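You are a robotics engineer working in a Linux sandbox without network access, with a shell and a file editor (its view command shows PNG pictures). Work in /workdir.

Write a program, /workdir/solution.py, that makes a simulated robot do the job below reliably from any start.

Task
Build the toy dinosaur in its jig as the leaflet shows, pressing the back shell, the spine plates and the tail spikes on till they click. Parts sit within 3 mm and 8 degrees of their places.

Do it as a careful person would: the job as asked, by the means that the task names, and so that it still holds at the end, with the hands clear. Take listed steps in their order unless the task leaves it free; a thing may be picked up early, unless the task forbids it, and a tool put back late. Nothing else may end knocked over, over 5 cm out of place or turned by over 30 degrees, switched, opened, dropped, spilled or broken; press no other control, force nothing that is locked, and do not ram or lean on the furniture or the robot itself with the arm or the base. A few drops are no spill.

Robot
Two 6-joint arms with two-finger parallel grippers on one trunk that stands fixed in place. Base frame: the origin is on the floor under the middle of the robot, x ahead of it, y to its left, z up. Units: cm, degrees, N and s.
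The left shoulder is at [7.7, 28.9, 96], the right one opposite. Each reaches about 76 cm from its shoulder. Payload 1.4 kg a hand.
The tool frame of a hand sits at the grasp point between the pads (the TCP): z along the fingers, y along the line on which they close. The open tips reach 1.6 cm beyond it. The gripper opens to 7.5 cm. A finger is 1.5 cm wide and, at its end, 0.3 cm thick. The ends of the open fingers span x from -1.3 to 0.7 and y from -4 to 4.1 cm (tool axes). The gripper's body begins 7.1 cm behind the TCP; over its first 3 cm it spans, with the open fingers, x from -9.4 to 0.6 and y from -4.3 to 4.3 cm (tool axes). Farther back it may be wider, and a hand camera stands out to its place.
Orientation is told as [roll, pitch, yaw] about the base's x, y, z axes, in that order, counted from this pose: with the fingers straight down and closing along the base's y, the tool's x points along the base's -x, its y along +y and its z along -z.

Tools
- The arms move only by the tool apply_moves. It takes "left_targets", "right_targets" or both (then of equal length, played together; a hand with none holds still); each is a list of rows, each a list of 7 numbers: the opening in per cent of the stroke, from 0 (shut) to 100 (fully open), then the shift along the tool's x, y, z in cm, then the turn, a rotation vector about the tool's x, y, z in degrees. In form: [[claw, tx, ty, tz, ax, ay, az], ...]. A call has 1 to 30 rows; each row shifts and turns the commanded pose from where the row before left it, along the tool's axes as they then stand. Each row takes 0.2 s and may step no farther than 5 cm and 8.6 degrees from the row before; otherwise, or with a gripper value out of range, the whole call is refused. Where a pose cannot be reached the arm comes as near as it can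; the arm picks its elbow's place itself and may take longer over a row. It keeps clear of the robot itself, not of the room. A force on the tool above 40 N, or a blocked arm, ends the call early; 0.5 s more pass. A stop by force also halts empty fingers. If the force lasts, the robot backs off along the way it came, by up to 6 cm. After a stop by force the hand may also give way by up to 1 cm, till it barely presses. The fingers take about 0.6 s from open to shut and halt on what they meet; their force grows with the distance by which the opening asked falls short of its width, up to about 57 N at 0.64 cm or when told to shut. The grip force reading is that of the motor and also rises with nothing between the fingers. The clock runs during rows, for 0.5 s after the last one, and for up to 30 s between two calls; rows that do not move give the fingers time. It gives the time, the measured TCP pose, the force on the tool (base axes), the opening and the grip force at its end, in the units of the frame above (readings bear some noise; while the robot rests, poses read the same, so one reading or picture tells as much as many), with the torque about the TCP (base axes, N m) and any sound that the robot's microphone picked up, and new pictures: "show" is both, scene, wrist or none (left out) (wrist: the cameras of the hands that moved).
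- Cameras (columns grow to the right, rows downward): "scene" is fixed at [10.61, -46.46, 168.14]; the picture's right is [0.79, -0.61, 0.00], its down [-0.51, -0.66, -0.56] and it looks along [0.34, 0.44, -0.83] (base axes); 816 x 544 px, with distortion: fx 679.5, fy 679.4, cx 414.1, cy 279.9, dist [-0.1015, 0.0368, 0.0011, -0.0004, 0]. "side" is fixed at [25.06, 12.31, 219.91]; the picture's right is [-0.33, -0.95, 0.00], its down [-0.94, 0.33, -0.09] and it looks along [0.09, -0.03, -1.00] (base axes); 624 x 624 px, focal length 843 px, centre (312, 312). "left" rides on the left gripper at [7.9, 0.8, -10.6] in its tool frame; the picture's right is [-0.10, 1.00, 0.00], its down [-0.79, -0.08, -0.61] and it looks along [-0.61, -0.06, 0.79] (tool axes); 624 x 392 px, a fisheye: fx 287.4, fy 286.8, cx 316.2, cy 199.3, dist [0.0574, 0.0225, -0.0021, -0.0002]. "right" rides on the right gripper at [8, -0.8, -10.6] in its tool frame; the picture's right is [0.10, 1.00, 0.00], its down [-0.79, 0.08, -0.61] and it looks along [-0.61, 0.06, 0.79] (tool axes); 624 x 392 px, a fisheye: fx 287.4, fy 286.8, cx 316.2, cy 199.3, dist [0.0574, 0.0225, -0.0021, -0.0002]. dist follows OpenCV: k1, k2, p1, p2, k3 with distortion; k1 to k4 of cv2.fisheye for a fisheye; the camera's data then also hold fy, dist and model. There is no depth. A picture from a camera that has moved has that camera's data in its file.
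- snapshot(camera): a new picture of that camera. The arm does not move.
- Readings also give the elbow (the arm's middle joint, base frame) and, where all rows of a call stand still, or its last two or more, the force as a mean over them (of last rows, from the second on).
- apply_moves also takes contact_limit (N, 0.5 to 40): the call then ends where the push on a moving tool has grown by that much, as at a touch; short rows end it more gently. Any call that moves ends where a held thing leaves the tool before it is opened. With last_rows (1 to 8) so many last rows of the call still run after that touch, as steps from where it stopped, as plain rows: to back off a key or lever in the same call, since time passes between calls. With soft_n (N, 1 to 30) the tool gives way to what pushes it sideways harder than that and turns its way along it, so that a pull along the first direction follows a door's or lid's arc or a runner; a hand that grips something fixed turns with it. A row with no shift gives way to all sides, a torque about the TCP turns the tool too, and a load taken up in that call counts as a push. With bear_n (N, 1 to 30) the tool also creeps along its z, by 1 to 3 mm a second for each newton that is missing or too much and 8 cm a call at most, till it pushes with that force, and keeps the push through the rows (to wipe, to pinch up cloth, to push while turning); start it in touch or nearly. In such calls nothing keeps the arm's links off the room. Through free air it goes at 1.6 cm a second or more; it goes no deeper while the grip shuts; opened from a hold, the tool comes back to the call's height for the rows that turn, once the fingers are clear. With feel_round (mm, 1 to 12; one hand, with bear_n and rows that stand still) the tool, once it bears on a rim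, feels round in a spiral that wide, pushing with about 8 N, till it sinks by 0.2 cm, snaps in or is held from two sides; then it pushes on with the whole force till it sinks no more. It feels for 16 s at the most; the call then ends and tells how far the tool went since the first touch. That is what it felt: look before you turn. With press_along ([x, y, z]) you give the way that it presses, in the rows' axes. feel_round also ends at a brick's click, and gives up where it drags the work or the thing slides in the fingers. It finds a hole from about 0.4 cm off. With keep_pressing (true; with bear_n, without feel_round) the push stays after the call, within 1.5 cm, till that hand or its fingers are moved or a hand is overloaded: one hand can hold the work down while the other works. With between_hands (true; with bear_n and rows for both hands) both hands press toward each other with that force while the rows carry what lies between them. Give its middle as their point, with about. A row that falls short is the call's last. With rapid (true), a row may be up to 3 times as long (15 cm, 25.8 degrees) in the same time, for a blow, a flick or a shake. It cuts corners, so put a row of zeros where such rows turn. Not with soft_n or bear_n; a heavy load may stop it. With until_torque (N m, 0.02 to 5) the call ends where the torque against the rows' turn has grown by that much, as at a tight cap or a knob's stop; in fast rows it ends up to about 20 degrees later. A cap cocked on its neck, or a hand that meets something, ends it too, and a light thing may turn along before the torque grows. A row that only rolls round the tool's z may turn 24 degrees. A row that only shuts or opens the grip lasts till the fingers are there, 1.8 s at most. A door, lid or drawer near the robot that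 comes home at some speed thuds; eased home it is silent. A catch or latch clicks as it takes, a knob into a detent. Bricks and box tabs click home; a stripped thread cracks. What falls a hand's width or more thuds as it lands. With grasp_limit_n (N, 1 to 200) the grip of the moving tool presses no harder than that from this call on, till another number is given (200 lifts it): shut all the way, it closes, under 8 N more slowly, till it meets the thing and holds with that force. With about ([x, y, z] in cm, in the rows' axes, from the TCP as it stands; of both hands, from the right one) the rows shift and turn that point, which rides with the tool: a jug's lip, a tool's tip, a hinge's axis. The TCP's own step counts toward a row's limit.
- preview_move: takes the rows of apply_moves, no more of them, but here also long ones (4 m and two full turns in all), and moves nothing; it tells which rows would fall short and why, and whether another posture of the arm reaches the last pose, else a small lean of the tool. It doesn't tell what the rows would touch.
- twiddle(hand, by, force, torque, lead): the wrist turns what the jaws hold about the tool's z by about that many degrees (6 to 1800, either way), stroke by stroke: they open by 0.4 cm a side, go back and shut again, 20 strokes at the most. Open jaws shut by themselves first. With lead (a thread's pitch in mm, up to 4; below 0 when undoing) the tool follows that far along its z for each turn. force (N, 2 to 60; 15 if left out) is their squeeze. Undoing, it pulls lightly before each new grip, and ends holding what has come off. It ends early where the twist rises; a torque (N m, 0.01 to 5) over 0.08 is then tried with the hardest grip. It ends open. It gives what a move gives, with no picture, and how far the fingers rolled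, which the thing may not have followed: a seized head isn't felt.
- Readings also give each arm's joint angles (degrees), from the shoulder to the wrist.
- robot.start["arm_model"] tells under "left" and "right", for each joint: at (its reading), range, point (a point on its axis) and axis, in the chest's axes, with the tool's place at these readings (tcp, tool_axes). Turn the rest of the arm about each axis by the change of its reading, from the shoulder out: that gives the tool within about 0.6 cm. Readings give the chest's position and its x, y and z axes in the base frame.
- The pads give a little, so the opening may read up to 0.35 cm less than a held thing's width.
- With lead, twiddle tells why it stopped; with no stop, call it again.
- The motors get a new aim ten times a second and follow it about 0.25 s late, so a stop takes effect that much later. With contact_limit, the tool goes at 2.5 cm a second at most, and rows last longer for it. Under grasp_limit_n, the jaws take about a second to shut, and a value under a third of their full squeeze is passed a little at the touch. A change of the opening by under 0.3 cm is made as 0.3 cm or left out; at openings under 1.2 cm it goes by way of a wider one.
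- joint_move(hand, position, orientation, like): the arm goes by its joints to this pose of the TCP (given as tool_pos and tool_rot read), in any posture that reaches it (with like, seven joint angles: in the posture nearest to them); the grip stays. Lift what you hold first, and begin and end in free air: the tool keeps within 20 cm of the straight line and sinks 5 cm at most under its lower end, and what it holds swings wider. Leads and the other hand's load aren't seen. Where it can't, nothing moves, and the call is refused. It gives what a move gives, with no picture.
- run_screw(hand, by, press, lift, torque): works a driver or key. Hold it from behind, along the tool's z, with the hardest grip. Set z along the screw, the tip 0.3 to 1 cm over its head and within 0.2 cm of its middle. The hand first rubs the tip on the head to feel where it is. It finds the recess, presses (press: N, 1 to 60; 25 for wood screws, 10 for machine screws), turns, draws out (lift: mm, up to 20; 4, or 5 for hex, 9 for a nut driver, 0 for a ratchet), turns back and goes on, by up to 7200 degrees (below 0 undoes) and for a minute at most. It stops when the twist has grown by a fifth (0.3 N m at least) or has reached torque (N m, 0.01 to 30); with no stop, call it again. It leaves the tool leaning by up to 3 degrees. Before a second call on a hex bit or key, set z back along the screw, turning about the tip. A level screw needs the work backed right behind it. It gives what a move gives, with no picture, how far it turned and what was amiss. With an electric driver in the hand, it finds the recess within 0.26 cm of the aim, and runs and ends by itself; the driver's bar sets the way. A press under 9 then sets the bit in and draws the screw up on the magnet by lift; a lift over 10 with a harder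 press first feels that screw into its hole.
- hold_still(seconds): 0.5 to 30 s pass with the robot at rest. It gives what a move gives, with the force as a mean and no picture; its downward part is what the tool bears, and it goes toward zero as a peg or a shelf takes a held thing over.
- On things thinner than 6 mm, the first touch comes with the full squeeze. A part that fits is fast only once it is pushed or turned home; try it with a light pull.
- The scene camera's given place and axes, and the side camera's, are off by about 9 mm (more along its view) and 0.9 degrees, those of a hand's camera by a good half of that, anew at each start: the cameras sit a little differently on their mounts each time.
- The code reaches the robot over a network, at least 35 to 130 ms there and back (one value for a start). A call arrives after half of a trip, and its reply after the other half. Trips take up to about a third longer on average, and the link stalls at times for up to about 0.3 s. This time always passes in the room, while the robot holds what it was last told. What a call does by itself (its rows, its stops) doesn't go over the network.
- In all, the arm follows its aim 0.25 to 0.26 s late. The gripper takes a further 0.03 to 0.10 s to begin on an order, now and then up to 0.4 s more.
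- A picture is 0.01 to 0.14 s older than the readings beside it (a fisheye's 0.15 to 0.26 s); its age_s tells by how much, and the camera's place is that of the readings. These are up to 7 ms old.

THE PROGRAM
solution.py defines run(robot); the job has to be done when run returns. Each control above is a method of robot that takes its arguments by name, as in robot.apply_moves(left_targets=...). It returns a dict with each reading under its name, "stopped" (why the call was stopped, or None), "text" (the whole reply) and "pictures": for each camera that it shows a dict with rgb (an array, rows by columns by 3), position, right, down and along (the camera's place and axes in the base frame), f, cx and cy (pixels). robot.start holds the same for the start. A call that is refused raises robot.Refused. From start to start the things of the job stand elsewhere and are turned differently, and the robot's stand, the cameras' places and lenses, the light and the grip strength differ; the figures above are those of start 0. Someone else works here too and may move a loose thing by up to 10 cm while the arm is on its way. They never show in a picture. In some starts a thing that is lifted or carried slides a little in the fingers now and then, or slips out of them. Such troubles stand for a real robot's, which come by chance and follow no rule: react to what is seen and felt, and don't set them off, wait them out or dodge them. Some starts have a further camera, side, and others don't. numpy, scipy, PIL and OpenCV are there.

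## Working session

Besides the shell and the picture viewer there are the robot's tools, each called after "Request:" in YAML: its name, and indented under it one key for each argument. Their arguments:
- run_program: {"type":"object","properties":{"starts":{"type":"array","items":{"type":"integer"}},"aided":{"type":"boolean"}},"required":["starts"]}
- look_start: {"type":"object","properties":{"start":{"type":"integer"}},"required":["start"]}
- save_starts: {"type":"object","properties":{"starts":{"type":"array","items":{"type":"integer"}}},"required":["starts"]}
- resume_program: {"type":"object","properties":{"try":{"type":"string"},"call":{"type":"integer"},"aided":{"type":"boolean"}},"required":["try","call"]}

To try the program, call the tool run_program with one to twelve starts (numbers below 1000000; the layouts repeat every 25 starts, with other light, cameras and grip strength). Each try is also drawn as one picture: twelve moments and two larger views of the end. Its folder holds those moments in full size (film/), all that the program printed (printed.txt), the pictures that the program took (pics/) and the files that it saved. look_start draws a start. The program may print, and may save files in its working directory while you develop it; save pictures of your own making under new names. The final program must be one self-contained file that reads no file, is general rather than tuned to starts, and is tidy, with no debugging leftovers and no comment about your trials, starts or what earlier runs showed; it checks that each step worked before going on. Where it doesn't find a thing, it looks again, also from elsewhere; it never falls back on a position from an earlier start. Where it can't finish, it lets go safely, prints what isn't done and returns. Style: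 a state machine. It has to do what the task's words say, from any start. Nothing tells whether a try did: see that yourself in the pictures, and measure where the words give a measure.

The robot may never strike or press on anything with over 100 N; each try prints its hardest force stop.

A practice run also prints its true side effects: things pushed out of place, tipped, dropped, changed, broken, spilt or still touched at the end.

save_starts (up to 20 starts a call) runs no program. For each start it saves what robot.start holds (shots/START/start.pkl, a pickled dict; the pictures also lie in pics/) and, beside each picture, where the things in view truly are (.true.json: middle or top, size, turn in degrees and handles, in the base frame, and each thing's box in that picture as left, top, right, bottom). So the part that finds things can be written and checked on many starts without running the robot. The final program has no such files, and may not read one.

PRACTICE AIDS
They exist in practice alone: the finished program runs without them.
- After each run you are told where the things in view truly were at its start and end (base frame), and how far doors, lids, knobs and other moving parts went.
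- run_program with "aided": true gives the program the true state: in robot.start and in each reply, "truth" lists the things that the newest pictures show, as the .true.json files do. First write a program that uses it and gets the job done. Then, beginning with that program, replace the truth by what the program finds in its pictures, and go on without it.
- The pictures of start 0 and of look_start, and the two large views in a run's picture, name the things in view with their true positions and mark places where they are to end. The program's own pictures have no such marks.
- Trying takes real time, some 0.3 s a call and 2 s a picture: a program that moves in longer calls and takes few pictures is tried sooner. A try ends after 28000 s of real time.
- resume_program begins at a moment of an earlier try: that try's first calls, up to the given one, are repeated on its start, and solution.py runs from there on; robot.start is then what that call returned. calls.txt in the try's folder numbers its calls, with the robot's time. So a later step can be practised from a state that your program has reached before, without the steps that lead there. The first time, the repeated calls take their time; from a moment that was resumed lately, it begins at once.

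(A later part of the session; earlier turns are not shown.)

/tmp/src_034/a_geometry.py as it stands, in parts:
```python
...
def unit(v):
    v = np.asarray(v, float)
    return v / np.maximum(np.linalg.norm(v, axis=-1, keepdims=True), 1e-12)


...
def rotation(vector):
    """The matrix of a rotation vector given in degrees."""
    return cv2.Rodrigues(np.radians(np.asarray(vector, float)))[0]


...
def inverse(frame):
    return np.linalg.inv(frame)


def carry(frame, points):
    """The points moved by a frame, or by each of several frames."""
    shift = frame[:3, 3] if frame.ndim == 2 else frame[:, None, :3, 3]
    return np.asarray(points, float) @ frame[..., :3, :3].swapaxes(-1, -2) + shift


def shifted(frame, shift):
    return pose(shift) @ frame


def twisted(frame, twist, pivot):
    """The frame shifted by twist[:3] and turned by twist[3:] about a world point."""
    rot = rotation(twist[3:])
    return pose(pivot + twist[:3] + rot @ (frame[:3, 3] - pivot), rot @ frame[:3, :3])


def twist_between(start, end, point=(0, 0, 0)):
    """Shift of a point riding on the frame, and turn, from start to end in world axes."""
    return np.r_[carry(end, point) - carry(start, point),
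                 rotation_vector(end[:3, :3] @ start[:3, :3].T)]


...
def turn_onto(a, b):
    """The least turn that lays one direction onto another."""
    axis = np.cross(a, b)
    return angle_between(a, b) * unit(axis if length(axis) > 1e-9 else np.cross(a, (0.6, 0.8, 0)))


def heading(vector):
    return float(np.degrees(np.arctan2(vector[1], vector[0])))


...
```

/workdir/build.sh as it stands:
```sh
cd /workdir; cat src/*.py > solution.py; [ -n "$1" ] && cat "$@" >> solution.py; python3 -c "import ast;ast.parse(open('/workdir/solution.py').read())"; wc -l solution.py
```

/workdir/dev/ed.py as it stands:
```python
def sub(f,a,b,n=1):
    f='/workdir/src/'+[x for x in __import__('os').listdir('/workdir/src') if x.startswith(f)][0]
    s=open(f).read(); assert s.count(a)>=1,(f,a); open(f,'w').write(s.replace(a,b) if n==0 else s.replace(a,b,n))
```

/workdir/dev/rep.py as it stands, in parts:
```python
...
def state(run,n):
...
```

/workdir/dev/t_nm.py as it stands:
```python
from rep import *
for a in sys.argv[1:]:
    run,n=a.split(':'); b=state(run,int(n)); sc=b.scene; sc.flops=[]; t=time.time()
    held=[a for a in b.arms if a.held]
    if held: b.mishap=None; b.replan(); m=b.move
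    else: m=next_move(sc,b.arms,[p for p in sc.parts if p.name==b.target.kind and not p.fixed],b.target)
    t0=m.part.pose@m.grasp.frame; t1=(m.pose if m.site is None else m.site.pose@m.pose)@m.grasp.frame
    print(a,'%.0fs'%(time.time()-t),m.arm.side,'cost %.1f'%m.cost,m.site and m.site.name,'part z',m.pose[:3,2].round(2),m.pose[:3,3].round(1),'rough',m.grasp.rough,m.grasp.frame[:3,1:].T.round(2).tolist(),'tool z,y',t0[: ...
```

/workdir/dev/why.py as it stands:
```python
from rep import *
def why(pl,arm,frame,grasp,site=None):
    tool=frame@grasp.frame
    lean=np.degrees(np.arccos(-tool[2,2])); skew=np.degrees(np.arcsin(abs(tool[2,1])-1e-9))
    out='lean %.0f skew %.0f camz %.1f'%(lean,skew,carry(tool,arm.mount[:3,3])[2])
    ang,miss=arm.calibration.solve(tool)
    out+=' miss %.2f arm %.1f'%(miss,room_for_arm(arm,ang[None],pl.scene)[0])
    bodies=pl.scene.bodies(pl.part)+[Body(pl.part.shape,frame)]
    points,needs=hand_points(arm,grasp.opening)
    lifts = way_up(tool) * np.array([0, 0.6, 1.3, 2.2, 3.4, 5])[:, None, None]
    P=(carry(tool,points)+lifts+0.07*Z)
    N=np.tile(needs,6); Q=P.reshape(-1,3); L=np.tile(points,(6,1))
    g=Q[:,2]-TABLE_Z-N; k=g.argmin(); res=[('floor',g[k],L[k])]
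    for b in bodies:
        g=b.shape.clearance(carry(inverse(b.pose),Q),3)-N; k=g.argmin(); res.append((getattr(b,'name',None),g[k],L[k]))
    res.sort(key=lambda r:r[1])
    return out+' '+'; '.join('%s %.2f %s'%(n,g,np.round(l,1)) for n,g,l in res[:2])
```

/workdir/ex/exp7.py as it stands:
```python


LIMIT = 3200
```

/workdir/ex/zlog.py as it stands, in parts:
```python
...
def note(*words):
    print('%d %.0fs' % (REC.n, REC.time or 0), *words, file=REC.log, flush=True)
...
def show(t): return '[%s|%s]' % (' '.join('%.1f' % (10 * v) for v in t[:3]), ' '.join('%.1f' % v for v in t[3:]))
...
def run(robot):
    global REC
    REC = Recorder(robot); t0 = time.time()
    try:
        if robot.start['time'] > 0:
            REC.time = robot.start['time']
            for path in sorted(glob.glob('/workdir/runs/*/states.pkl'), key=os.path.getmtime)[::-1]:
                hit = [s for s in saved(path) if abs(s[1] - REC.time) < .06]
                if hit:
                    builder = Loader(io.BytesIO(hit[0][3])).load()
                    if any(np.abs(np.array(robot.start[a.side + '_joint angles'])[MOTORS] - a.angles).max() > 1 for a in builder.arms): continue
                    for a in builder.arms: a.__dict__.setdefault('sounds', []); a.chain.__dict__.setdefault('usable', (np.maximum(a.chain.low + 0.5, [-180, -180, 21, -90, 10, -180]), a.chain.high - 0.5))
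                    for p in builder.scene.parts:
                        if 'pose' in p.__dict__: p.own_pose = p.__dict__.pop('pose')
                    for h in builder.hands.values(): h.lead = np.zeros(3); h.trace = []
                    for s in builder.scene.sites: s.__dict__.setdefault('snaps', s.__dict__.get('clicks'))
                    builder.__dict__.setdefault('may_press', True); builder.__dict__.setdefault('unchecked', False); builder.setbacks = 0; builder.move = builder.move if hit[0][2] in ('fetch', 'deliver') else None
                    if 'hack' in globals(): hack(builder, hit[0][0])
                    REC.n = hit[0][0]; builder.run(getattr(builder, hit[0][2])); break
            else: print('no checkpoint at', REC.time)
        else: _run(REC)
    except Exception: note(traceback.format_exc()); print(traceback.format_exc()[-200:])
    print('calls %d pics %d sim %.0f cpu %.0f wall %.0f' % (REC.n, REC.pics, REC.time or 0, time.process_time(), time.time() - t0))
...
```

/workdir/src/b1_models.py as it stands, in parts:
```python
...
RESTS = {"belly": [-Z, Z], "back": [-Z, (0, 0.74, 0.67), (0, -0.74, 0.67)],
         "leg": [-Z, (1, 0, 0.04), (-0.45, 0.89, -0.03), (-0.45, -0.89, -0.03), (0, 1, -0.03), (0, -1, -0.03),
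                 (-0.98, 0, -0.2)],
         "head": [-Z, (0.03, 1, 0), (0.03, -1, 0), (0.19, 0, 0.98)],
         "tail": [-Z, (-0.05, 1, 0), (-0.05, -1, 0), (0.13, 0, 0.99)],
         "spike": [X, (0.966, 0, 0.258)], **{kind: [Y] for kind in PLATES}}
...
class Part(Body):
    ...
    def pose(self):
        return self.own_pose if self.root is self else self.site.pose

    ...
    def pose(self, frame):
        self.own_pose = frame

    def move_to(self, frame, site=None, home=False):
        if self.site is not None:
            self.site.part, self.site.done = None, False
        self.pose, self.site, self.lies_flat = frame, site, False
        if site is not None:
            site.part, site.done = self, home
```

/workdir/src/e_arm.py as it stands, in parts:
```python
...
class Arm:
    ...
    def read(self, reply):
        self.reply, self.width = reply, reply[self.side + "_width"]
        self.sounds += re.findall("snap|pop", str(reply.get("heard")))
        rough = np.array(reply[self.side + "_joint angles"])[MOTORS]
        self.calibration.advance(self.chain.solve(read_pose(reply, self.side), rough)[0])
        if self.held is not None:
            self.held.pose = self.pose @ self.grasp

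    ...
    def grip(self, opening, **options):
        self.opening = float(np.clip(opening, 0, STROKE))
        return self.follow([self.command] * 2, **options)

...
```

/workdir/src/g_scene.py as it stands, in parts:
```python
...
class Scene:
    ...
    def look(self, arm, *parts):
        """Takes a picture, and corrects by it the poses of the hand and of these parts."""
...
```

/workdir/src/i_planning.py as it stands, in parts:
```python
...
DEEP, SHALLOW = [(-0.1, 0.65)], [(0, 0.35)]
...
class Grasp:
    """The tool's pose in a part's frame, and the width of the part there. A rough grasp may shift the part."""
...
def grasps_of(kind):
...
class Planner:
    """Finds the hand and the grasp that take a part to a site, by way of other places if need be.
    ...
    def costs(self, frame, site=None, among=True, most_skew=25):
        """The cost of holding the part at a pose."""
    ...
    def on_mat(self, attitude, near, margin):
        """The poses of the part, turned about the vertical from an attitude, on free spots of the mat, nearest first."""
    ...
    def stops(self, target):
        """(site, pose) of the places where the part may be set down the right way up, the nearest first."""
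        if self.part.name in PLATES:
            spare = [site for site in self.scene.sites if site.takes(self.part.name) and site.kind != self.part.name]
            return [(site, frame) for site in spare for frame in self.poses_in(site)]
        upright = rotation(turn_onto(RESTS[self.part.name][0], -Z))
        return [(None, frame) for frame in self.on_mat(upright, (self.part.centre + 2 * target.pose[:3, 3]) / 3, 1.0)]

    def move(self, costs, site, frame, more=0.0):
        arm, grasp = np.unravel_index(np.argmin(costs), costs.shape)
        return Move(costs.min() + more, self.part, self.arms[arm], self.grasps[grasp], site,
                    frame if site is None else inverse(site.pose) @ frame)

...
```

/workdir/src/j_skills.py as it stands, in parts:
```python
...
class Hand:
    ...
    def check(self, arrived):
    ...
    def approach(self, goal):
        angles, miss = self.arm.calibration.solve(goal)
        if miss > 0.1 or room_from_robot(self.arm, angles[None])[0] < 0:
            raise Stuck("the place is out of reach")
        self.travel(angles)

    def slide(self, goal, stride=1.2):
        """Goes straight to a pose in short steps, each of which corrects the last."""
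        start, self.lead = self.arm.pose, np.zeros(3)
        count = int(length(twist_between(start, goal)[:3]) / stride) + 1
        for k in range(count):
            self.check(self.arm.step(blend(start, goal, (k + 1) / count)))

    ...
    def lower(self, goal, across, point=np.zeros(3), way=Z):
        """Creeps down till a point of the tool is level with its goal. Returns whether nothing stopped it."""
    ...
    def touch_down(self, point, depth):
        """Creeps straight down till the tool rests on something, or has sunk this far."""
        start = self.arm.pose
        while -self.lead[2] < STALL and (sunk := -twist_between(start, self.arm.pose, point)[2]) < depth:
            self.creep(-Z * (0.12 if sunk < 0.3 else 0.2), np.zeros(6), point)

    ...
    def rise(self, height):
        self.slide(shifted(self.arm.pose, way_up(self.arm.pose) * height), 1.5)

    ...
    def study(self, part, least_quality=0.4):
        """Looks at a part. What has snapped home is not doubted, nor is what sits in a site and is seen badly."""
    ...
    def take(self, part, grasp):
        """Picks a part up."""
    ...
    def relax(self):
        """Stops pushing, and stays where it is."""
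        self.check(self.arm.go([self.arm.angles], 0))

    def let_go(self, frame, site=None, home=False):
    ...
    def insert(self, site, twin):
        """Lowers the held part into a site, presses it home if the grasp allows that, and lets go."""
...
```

```bash
cd /workdir && python3 - <<'E'
import re
s=open('ex/zlog.py').read()
s=s.replace("builder.__dict__.setdefault('may_press', True);","builder.scene.__dict__.setdefault('flops', []); builder.__dict__.setdefault('may_press', True);")
open('ex/zlog.py','w').write(s)
E
cat > ex/exp10.py <<'E'


LIMIT = 1500
def hack(b, n):
    sc = b.scene
    part = [p for p in sc.parts if p.name == 'spike' and not p.fixed][0]
    arm = b.arms[1]; hand = b.hands[arm]
    def tilt(p): return np.degrees(np.arcsin(p.pose[2, 2]))
    def cycle(up, press, gz=0.82, label=''):
        before = tilt(part)
        gs = [Grasp(shifted(g.frame, Z * (gz - 0.82)), g.width) for g in grasps_of('spike') if abs(g.frame[2, 2]) < 0.14 and g.penalty < 1]
        pl = Planner(sc, b.arms, part, gs)
        c = pl.costs(part.pose); c[0] = np.inf
        g = pl.move(c, None, part.pose).grasp
        hand.take(part, g)
        ax = part.pose[:3, 2]
        goal = rotation(Z * heading(ax)) @ rotation(-Y * up) @ X
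        frame = twisted(part.pose, np.r_[0, 0, 0, turn_onto(ax, goal)], part.centre)
        frame = shifted(frame, np.array([9.5, -14, 0]) - carry(frame, part.shape.centre) * [1, 1, 0])
        frame = shifted(frame, -Z * carry(frame, part.shape.corners)[:, 2].min())
        above = lambda h: shifted(frame, Z * h) @ inverse(arm.grasp)
        hand.approach(above(3)); sc.look(arm)
        hand.slide(above(1.0), 1.5); hand.lower(above(0), 0.3)
        if press:
            hand.touch_down(np.zeros(3), 0.3)
            if press > 1: arm.grip(0, grasp_limit_n=2); arm.grip(0, grasp_limit_n=2)
            z = twist_between(above(0), arm.pose)[2]
            arm.held = None; part.move_to(frame); arm.grip(2.1, grasp_limit_n=200); hand.relax(); hand.rise(0.6); hand.rise(2.6)
        else:
            z = twist_between(above(0), arm.pose)[2]
            hand.let_go(frame)
        part.lies_flat = True
        hand.study(part)
        print('from %.0f up %d press %d gz %.2f z %.2f -> %.0f q %.2f' % (before, up, press, gz, z, tilt(part), part.quality), REC.n, flush=True)
    for up, press, gz in [(0, 0, .82), (0, 1, .82), (4, 0, .82), (4, 1, .82), (0, 2, .82), (8, 0, .82), (0, 1, .4), (0, 0, .4), (4, 1, .82), (0, 1, .82), (0, 2, .4)]:
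        try:
            if tilt(part) > -7: cycle(-14, 0)
            cycle(up, press, gz)
        except Mishap as e:
            print('mishap', e); break
    raise RuntimeError('done')
E
bash build.sh ex/zlog.py ex/exp10.py; grep -n "^ *1477\|^1477" runs/034_start35/calls.txt | head -3
```

```text
2739 solution.py
1477:1477 1684.7 s apply_moves
```

Request:
resume_program:
  try: "034_start35"
  call: 1477

```text
start 35: the program ran to its end; ended at 2263 s after 625 calls; force stops 0; side effects: none; picture: runs/035_start35/film.png
truly, at the start (base frame, cm): belly shell middle [37.0, 35.0, 74.1], turned -91.0 degrees; dinosaur leg middle [24.0, 18.8, 75.6], turned -63.0 degrees; dinosaur leg middle [45.2, 1.0, 75.6], turned -18.0 degrees; dinosaur leg middle [46.1, 16.0, 75.6], turned 79.0 degrees; dinosaur leg middle [23.5, 28.7, 75.6], turned -9.0 degrees; dinosaur head middle [20.8, -22.9, 74.1], turned 123.0 degrees; dinosaur tail middle [21.9, -8.5, 74.1], turned -126.0 degrees; back shell middle [48.0, 28.5, 74.9], turned -73.0 degrees; small spine plate middle [41.0, -31.0, 74.6], turned -90.0 degrees; medium spine plate middle [41.0, -41.0, 74.9], turned -90.0 degrees; large spine plate middle [46.5, -31.0, 75.2], turned -90.0 degrees; medium spine plate middle [41.0, -26.0, 74.9], turned -90.0 degrees; small spine plate middle [46.5, -26.0, 74.6], turned -90.0 degrees; medium spine plate middle [46.5, -36.0, 74.9], turned -90.0 degrees; small spine plate middle [41.0, -36.0, 74.6], turned -90.0 degrees; small spine plate middle [46.5, -41.0, 74.6], turned -90.0 degrees
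truly, at the end (base frame, cm): belly shell middle [36.0, -0.3, 77.3], turned -90.0 degrees; dinosaur leg middle [39.3, 3.0, 76.7], turned -90.0 degrees; dinosaur leg middle [32.7, 3.0, 76.7], turned 91.0 degrees; dinosaur leg middle [32.7, -3.4, 76.7], turned 90.0 degrees; dinosaur leg middle [39.4, -3.4, 76.6], turned -90.0 degrees; dinosaur head middle [36.1, 10.2, 78.4], turned -90.0 degrees; dinosaur tail middle [36.1, -12.9, 78.3], turned -89.0 degrees; back shell middle [36.0, -0.3, 80.2], turned -90.0 degrees; small spine plate middle [36.0, 4.5, 82.5], turned -88.0 degrees; medium spine plate middle [36.0, -2.7, 83.2], turned 90.0 degrees; large spine plate middle [36.0, -0.3, 83.5], turned -90.0 degrees; medium spine plate middle [36.0, 2.1, 83.2], turned -89.0 degrees; small spine plate middle [36.1, 8.3, 80.3], turned -89.0 degrees; medium spine plate middle [36.1, -8.8, 80.5], turned 92.0 degrees; small spine plate middle [36.0, -5.1, 82.5], turned -89.0 degrees; small spine plate middle [36.1, -11.5, 79.8], turned 91.0 degrees
from -15 up 0 press 0 gz 0.82 z -0.03 -> -0 q 0.74 36
from -0 up -14 press 0 gz 0.82 z 0.04 -> -15 q 0.70 69
from -15 up 0 press 1 gz 0.82 z -0.08 -> -15 q 0.74 105
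from -15 up 4 press 0 gz 0.82 z -0.06 -> -0 q 0.65 139
from -0 up -14 press 0 gz 0.82 z 0.00 -> -15 q 0.72 174
from -15 up 4 press 1 gz 0.82 z -0.16 -> 0 q 0.69 210
from 0 up -14 press 0 gz 0.82 z -0.02 -> -15 q 0.73 244
from -15 up 0 press 2 gz 0.82 z -0.12 -> 0 q 0.71 287
from 0 up -14 press 0 gz 0.82 z -0.05 -> -15 q 0.70 322
from -15 up 8 press 0 gz 0.82 z 0.02 -> -15 q 0.60 361
from -15 up 0 press 1 gz 0.40 z -0.19 -> -15 q 0.67 401
from -15 up 0 press 0 gz 0.40 z 0.03 -> -0 q 0.69 433
from -0 up -14 press 0 gz 0.82 z -0.06 -> -15 q 0.66 469
from -15 up 4 press 1 gz 0.82 z -0.14 -> -0 q 0.68 510
from -0 up -14 press 0 gz 0.82 z 0.03 -> -15 q 0.67 544
from -15 up 0 press 1 gz 0.82 z -0.11 -> -15 q 0.75 585
from -15 up 0 press 2 gz 0.40 z -0.10 -> -0 q 0.69 625
un
    if 'hack' in globals(): hack(builder, hit[0][0])
                            ~~~~^^^^^^^^^^^^^^^^^^^^
  File "solution.py", line 2739, in hack
    raise RuntimeError('done')
RuntimeError: done

calls 625 pics 85 sim 2263 cpu 35 wall 501
```

```bash
cd /workdir
python3 - <<'E'
import sys; sys.path.insert(0,'/workdir/dev')
from ed import sub
sub('i','''    "spike": [((0, 0, 0.82), Y, 1.2, SHALLOW, 0), ((0, 0, 0.82), Y, 1.2, [(0, 0.2)], 3.5)],
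''','''    "spike": [((0, 0, 0.82), Y, 1.2, SHALLOW, 0)],
''')
sub('i','''        upright = rotation(turn_onto(RESTS[self.part.name][0], -Z))
''','''        down = RESTS[self.part.name][0] - 0.05 * Z * (self.part.name == "spike")  # tip up, lest it rock onto its cone
        upright = rotation(turn_onto(unit(down), -Z))
''')
sub('i','''        if self.part.site is None:
            stops +=''','''        if self.part.site is None and not self.is_held:
            stops +=''')
sub('i','''        if self.part.site is not None or any(arm.held is not None for arm in self.arms):
''','''        if self.part.site is not None or self.is_held:
''')
sub('i','''        self.scene, self.arms, self.part, self.grasps = scene, arms, part, grasps
''','''        self.scene, self.arms, self.part, self.grasps = scene, arms, part, grasps
        self.is_held = any(arm.held is part for arm in arms)
''')
sub('j','''        note('  down', show(twist_between(above(0), arm.pose)))  # dev
''','''        self.touch_down(np.zeros(3), 0.15)
        self.check(arm.grip(0, grasp_limit_n=2))
        note('  down', show(twist_between(above(0), arm.pose)))  # dev
''')
E
sed -n 183,210p src/b1_models.py; sed -n '/^def make_plate/,/^$/p;/^def make_racks/,/^$/p;/^def make_bench/,/^$/p' src/b1_models.py; bash build.sh ex/zlog.py ex/exp7.py; cd dev; cat > t_fl3.py <<'E'
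from why import *
b=state('034_start42',1682); sc=b.scene; sc.flops=[]
p=[p for p in sc.parts if p.name=='small plate' and not p.fixed][0]
pl=Planner(sc,b.arms,p,grasps_of(p.name))
spots=pl.on_mat(p.pose[:3,:3],np.zeros(3),2.0)[:300:5]
SS=np.array([pl.costs(f) for f in spots]); S=SS.min(0)
st=pl.stops(b.target)
EE=np.array([pl.costs(f,s) for s,f in st]); E=EE.min(0)
print([ (s.name,s.pose[:3,3].round(0).tolist()) for s,f in st[::2]])
for k,g in enumerate(pl.grasps):
    if g.width>1 and .55<abs(g.frame[1,2])<.87 and g.frame[1,2]*(p.pose[2,1])<0 and g.frame[2,2]<0:
        print(k,'z',g.frame[:3,2].round(2),'x',g.frame[:3,0].round(1),g.frame[:3,3].round(2),S[:,k].round(1),E[:,k].round(1))
        if not np.isfinite(E[:,k]).any() and np.isfinite(S[:,k]).any():
            for s,f in st[:4]+st[-4:]:
                w=why(pl,b.arms[1],f,g)
                if 'miss 0.00' in w: print('    ',s.name,w)
E
python3 t_fl3.py
```

```text
CLUB_HOLES = [(x, y, 1.41) for y in (0.9, -0.9) for x in (8.11, 10.51)]
SHAPES = {"belly": make_belly(), "back": make_back(), "leg": make_leg(), "head": make_head(),
          "tail": make_tail(), "spike": make_spike(), "small plate": make_plate(0.94, 1.89, YELLOW),
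          "medium plate": make_plate(1.05, 2.45, ORANGE), "large plate": make_plate(1.1, 2.96, RED)}
COUNTS = {"belly": 1, "back": 1, "leg": 4, "head": 1, "tail": 1, "spike": 4,
          "small plate": 4, "medium plate": 3, "large plate": 1}
PLATES = [kind for kind in SHAPES if "plate" in kind]
# The directions, in a part's own axes, that can point down while it lies loose.
RESTS = {"belly": [-Z, Z], "back": [-Z, (0, 0.74, 0.67), (0, -0.74, 0.67)],
         "leg": [-Z, (1, 0, 0.04), (-0.45, 0.89, -0.03), (-0.45, -0.89, -0.03), (0, 1, -0.03), (0, -1, -0.03),
                 (-0.98, 0, -0.2)],
         "head": [-Z, (0.03, 1, 0), (0.03, -1, 0), (0.19, 0, 0.98)],
         "tail": [-Z, (-0.05, 1, 0), (-0.05, -1, 0), (0.13, 0, 0.99)],
         "spike": [X, (0.966, 0, 0.258)], **{kind: [Y] for kind in PLATES}}


def twins(kind):
    """The turns of a part about its own z that leave it looking the same."""
    step = 15 if kind == "spike" else 360 if kind in ("leg", "head", "tail") else 180
    return [turned(Z * angle) for angle in range(0, 360, step)]


def mismatch(kind, frame, other):
    """By how many cm and degrees two poses of a part differ."""
    turn = min(length(twist_between(frame @ twin, other)[3:]) for twin in twins(kind))
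    return (length(twist_between(frame, other, SHAPES[kind].centre)[:3]),
            angle_between(frame[:3, 2], other[:3, 2]) if kind == "spike" else turn)

def make_bench():
    """Jig, mat and racks. The origin lies on the mat under the cradle; the head end is +y."""
    jig = [(box(-2.6, 2.6, -6.87, 6.87, 1, 3.8), WHITE), (box(-5.44, 5.44, -19.46, 15.96, 0, 1), BLUE),
           (box(-4.71, -3.3, 10.22, 14.23, 1, 1.01), WHITE), (box(-4.71, -3.3, -18.02, -14.01, 1, 1.01), WHITE)]
    jig_rims = [(rectangle(-2.6, 2.6, -6.87, 6.87, 3.8), Z)]
    for half, y0, y1 in ((1.65, 11.04, 13.51), (2.19, -17.99, -14.33)):
        jig.append((box(-half, half, y0, y1, 1, 4.2), WHITE))
        jig += [(box(side * half, side * (half - 0.35), y0, y1, 4.2, 4.69), WHITE) for side in (1, -1)]
        top = rectangle(0.35 - half, half - 0.35, y0, y1, 4.2)
        jig_rims += [(top[:2], Z), (top[2:4], Z)]
    racks = [(3.5, 11.98, -42.75, -23.77), (-3, 0, -40.75, -24.76)]
    rack_rims = [(rectangle(*rack, 1.2), Z) for rack in racks]
    rack_rims += [(circle((-1.5, -38.76 + 4 * k, 1.2), 0.26), Z) for k in range(4)]
    mat = [(box(*MAT_EDGES, TABLE_Z, 0), MAT), (box(-17.04, -15.61, -45.78, -36.77, 0, 0.01), WHITE)]
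    return [Body(Shape(jig, jig_rims), np.eye(4), "jig"), Body(Shape(mat), np.eye(4), "mat"),
            Body(Shape([(box(*rack, 0, 1.2), WHITE) for rack in racks], rack_rims), np.eye(4), "racks")]

def make_plate(half_width, height, paint):
    """The origin is the middle of the shoulder over the tab; x runs along the plate."""
    edge = [(0.7, 0.15, 0), (half_width, 0.15, 0.466 * height), (0.16, 0.15, height)]
    face = [(0.64, 0.25, 0.06), (half_width - 0.08, 0.25, 0.466 * height), (0.11, 0.25, height - 0.08)]
    return Shape([(np.vstack(mirrored(edge + face)), paint), (box(-0.4, 0.4, -0.15, 0.15, -0.7, 0.1), paint)])

2705 solution.py
[('rack', [5.0, -26.0, 1.0]), ('rack', [5.0, -31.0, 1.0]), ('rack', [5.0, -36.0, 1.0]), ('rack', [5.0, -41.0, 1.0]), ('rack', [10.0, -26.0, 1.0]), ('rack', [10.0, -31.0, 1.0]), ('rack', [10.0, -36.0, 1.0]), ('rack', [10.0, -41.0, 1.0])]
101 z [ 0.    0.61 -0.79] x [0.  0.8 0.6] [ 0.   -0.78  1.9 ] [inf inf] [inf inf]
102 z [ 0.    0.71 -0.71] x [0.  0.7 0.7] [ 0.   -0.91  1.79] [inf inf] [inf inf]
103 z [ 0.    0.79 -0.61] x [0.  0.6 0.8] [ 0.   -1.02  1.66] [inf inf] [inf inf]
104 z [ 0.    0.87 -0.5 ] x [0.  0.5 0.9] [ 0.   -1.11  1.52] [inf inf] [inf inf]
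149 z [ 0.    0.61 -0.79] x [ 0.  -0.8 -0.6] [ 0.   -0.78  1.9 ] [inf inf] [inf 5.3]
150 z [ 0.    0.71 -0.71] x [ 0.  -0.7 -0.7] [ 0.   -0.91  1.79] [inf inf] [inf 6.4]
151 z [ 0.    0.79 -0.61] x [ 0.  -0.6 -0.8] [ 0.   -1.02  1.66] [inf inf] [inf 7.4]
152 z [ 0.    0.87 -0.5 ] x [ 0.  -0.5 -0.9] [ 0.   -1.11  1.52] [inf inf] [inf inf]
197 z [ 0.    0.61 -0.79] x [0.  0.8 0.6] [ 0.   -1.27  1.71] [5. 5.] [inf inf]
198 z [ 0.    0.71 -0.71] x [0.  0.7 0.7] [ 0.   -1.36  1.54] [4.7 4.7] [inf inf]
199 z [ 0.    0.79 -0.61] x [0.  0.6 0.8] [ 0.   -1.44  1.35] [4.3 4.3] [inf inf]
200 z [ 0.    0.87 -0.5 ] x [0.  0.5 0.9] [ 0.   -1.49  1.16] [3.9 3.9] [inf inf]
245 z [ 0.    0.61 -0.79] x [ 0.  -0.8 -0.6] [ 0.   -0.47  2.32] [inf inf] [inf 2.4]
246 z [ 0.    0.71 -0.71] x [ 0.  -0.7 -0.7] [ 0.   -0.66  2.25] [inf inf] [inf 2.7]
247 z [ 0.    0.79 -0.61] x [ 0.  -0.6 -0.8] [ 0.   -0.83  2.15] [inf inf] [inf 3.1]
248 z [ 0.    0.87 -0.5 ] x [ 0.  -0.5 -0.9] [ 0.   -0.99  2.03] [inf inf] [inf 10.]
293 z [ 0.    0.61 -0.79] x [0.  0.8 0.6] [ 0.   -0.47  2.32] [inf inf] [inf inf]
294 z [ 0.    0.71 -0.71] x [0.  0.7 0.7] [ 0.   -0.66  2.25] [inf inf] [inf inf]
295 z [ 0.    0.79 -0.61] x [0.  0.6 0.8] [ 0.   -0.83  2.15] [inf inf] [inf inf]
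296 z [ 0.    0.87 -0.5 ] x [0.  0.5 0.9] [ 0.   -0.99  2.03] [inf inf] [inf inf]
341 z [ 0.    0.61 -0.79] x [ 0.  -0.8 -0.6] [ 0.   -1.27  1.71] [inf inf] [ inf 10.6]
342 z [ 0.    0.71 -0.71] x [ 0.  -0.7 -0.7] [ 0.   -1.36  1.54] [inf inf] [ inf 12.6]
343 z [ 0.    0.79 -0.61] x [ 0.  -0.6 -0.8] [ 0.   -1.44  1.35] [4.3 4.3] [inf inf]
     rack lean 52 skew -0 camz 2.9 miss 0.00 arm 5.0 racks -0.16 [0.8 1.4 1.6];  0.41 [-0.4  1.4  1.3]
     rack lean 52 skew -0 camz 2.9 miss 0.00 arm 5.0 racks -0.16 [0.8 1.4 1.6];  0.41 [-0.4  1.4  1.3]
     rack lean 52 skew -0 camz 2.9 miss 0.00 arm 5.0 racks -0.20 [  7.9  -1.1 -10.9];  0.41 [-0.4  1.4  1.3]
     rack lean 52 skew -0 camz 2.9 miss 0.00 arm 5.0 racks -0.20 [  7.9  -1.1 -10.9];  0.41 [-0.4  1.4  1.3]
344 z [ 0.    0.87 -0.5 ] x [ 0.  -0.5 -0.9] [ 0.   -1.49  1.16] [3.9 3.9] [inf inf]
     rack lean 60 skew -0 camz 1.1 miss 0.00 arm 5.0 mat -0.95 [  7.9  -1.1 -10.9]; racks -0.23 [0.8 1.4 1.6]
     rack lean 60 skew -0 camz 1.1 miss 0.00 arm 5.0 mat -0.95 [  7.9  -1.1 -10.9]; racks -0.23 [0.8 1.4 1.6]
     rack lean 60 skew -0 camz 1.1 miss 0.00 arm 5.0 mat -0.95 [  7.9  -1.1 -10.9]; racks -0.67 [  7.9  -1.1 -10.9]
     rack lean 60 skew -0 camz 1.1 miss 0.00 arm 5.0 mat -0.95 [  7.9  -1.1 -10.9]; racks -0.67 [  7.9  -1.1 -10.9]
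```

```bash
cd /workdir && python3 - <<'E'
import sys; sys.path.insert(0,'/workdir/dev')
from ed import sub
sub('i','shifted(tools[k], 0.25 * Z)','shifted(tools[k], 0.3 * Z)')
E
bash build.sh ex/zlog.py ex/exp7.py; cd dev; cat t_flat.py; python3 t_nm.py 034_start42:1682 034_start42:1353 034_start35:1477; python3 t_flat.py 1 mat 6
```

```text
2705 solution.py
from t_plan import *
def one(s,rng,kind,where):
    sc,arms=load(s)
    for step in sc.steps[:4]:
        for site in step:
            p=[p for p in sc.parts if p.name==site.kind and not p.fixed][0]; p.move_to(site.pose,site,True)
    site=[x for x in sc.steps[4] if x.kind==kind][0]; p=[p for p in sc.parts if p.name==kind][0]
    for o in [o for o in sc.parts if o.name==kind and o is not p]: o.move_to(o.pose); sc.parts.remove(o)
    while True:
        xy=np.r_[rng.uniform(-12,13),rng.uniform(-35,15)] if where=='mat' else np.r_[rng.choice([-1,1])*rng.uniform(3.5,8),rng.uniform(-14,10)]
        p.move_to(pose(np.r_[xy,2],rotation(Z*rng.uniform(0,360))@rotation(X*90))@pose(-p.shape.centre)); r=sc.resting(p); p.pose=r[0]; p.lies_flat=True
        if len(r)==1 and not sc.overlaps(p) and p.centre[2]<1.6 and sc.bench[0].shape.clearance(carry(p.pose,p.shape.skin),0).min()>-.02: break
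    msg='%d %s %s yaw%.0f: '%(s,kind[:2],p.centre.round(1),heading(-p.pose[:3,2])); t=time.process_time()
    for hop in range(5):
        w=next_move(sc,arms,[p],site)
        if not np.isfinite(w.cost): msg+='FAIL'; break
        msg+='%s%s%.0f(%s)'%('~' if w.grasp.rough else '',w.arm.side[0],w.cost,w.site.name[:4] if w.site else 'mat')
        p.move_to(w.pose if w.site is None else w.site.pose,w.site)
        if w.site is None: p.pose=sc.resting(p)[0]
        if w.site is site: break
    print(msg,'%.0fs'%(time.process_time()-t),flush=True)
rng=np.random.default_rng(int(sys.argv[1]))
for k in range(int(sys.argv[3])): one(int(rng.choice(STARTS)),rng,PLATES[k%3],sys.argv[2])
034_start42:1682 2s right cost 23.6 rack part z [0. 0. 1.] [0. 0. 0.] rough False [[-1.0, 0.0, 0.0], [0.0, 0.79, -0.61], [0.0, -1.44, 1.35]] tool z,y [ 0.52 -0.32 -0.79] 0.0 -> [ 0.79 -0.   -0.61] 0.0
034_start42:1353 7s right cost 15.7 rack part z [0. 0. 1.] [0. 0. 0.] rough False [[1.0, -0.02, -0.08], [-0.08, -0.32, -0.94], [0.14, 0.04, 2.23]] tool z,y [ 0.44 -0.02 -0.9 ] -0.01 -> [ 0.32 -0.08 -0.94] -0.08
034_start35:1477 30s right cost 15.3 None part z [ 0.5  -0.86  0.05] [9.5 4.8 0.6] rough False [[0.0, 1.0, 0.0], [1.0, 0.0, 0.0], [-1.28, 0.0, 0.82]] tool z,y [-0.13  0.22 -0.97] -0.0 -> [ 0.02 -0.04 -1.  ] 0.0
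32 sm [ -4.2 -13.8   1.2] yaw-102: ~l31(mat)l20(larg)l1(smal) 17s
32 me [ 6.8 -8.1  0.3] yaw78: FAIL 1s
31 la [  6.8 -21.    0.3] yaw22: ~r21(mat)l12(larg) 22s
38 sm [12.5 13.1  0.3] yaw-65: ~l29(medi)r2(smal) 22s
29 me [ -5.1 -27.    0.3] yaw-153: l23(mat)l14(medi) 30s
33 la [ 7.4 -4.3  0.3] yaw-134: ~l31(mat)l13(larg) 16s
```

```bash
cd /workdir && rm -rf /tmp/src_036; cp -r src /tmp/src_036; bash build.sh ex/zlog.py ex/exp7.py; python3 -m pyflakes solution.py | head; df -h /workdir | tail -1
```

```text
2705 solution.py
/dev/vda        252G  8.3G   73G  11% /
python3.13: No module named pyflakes
```

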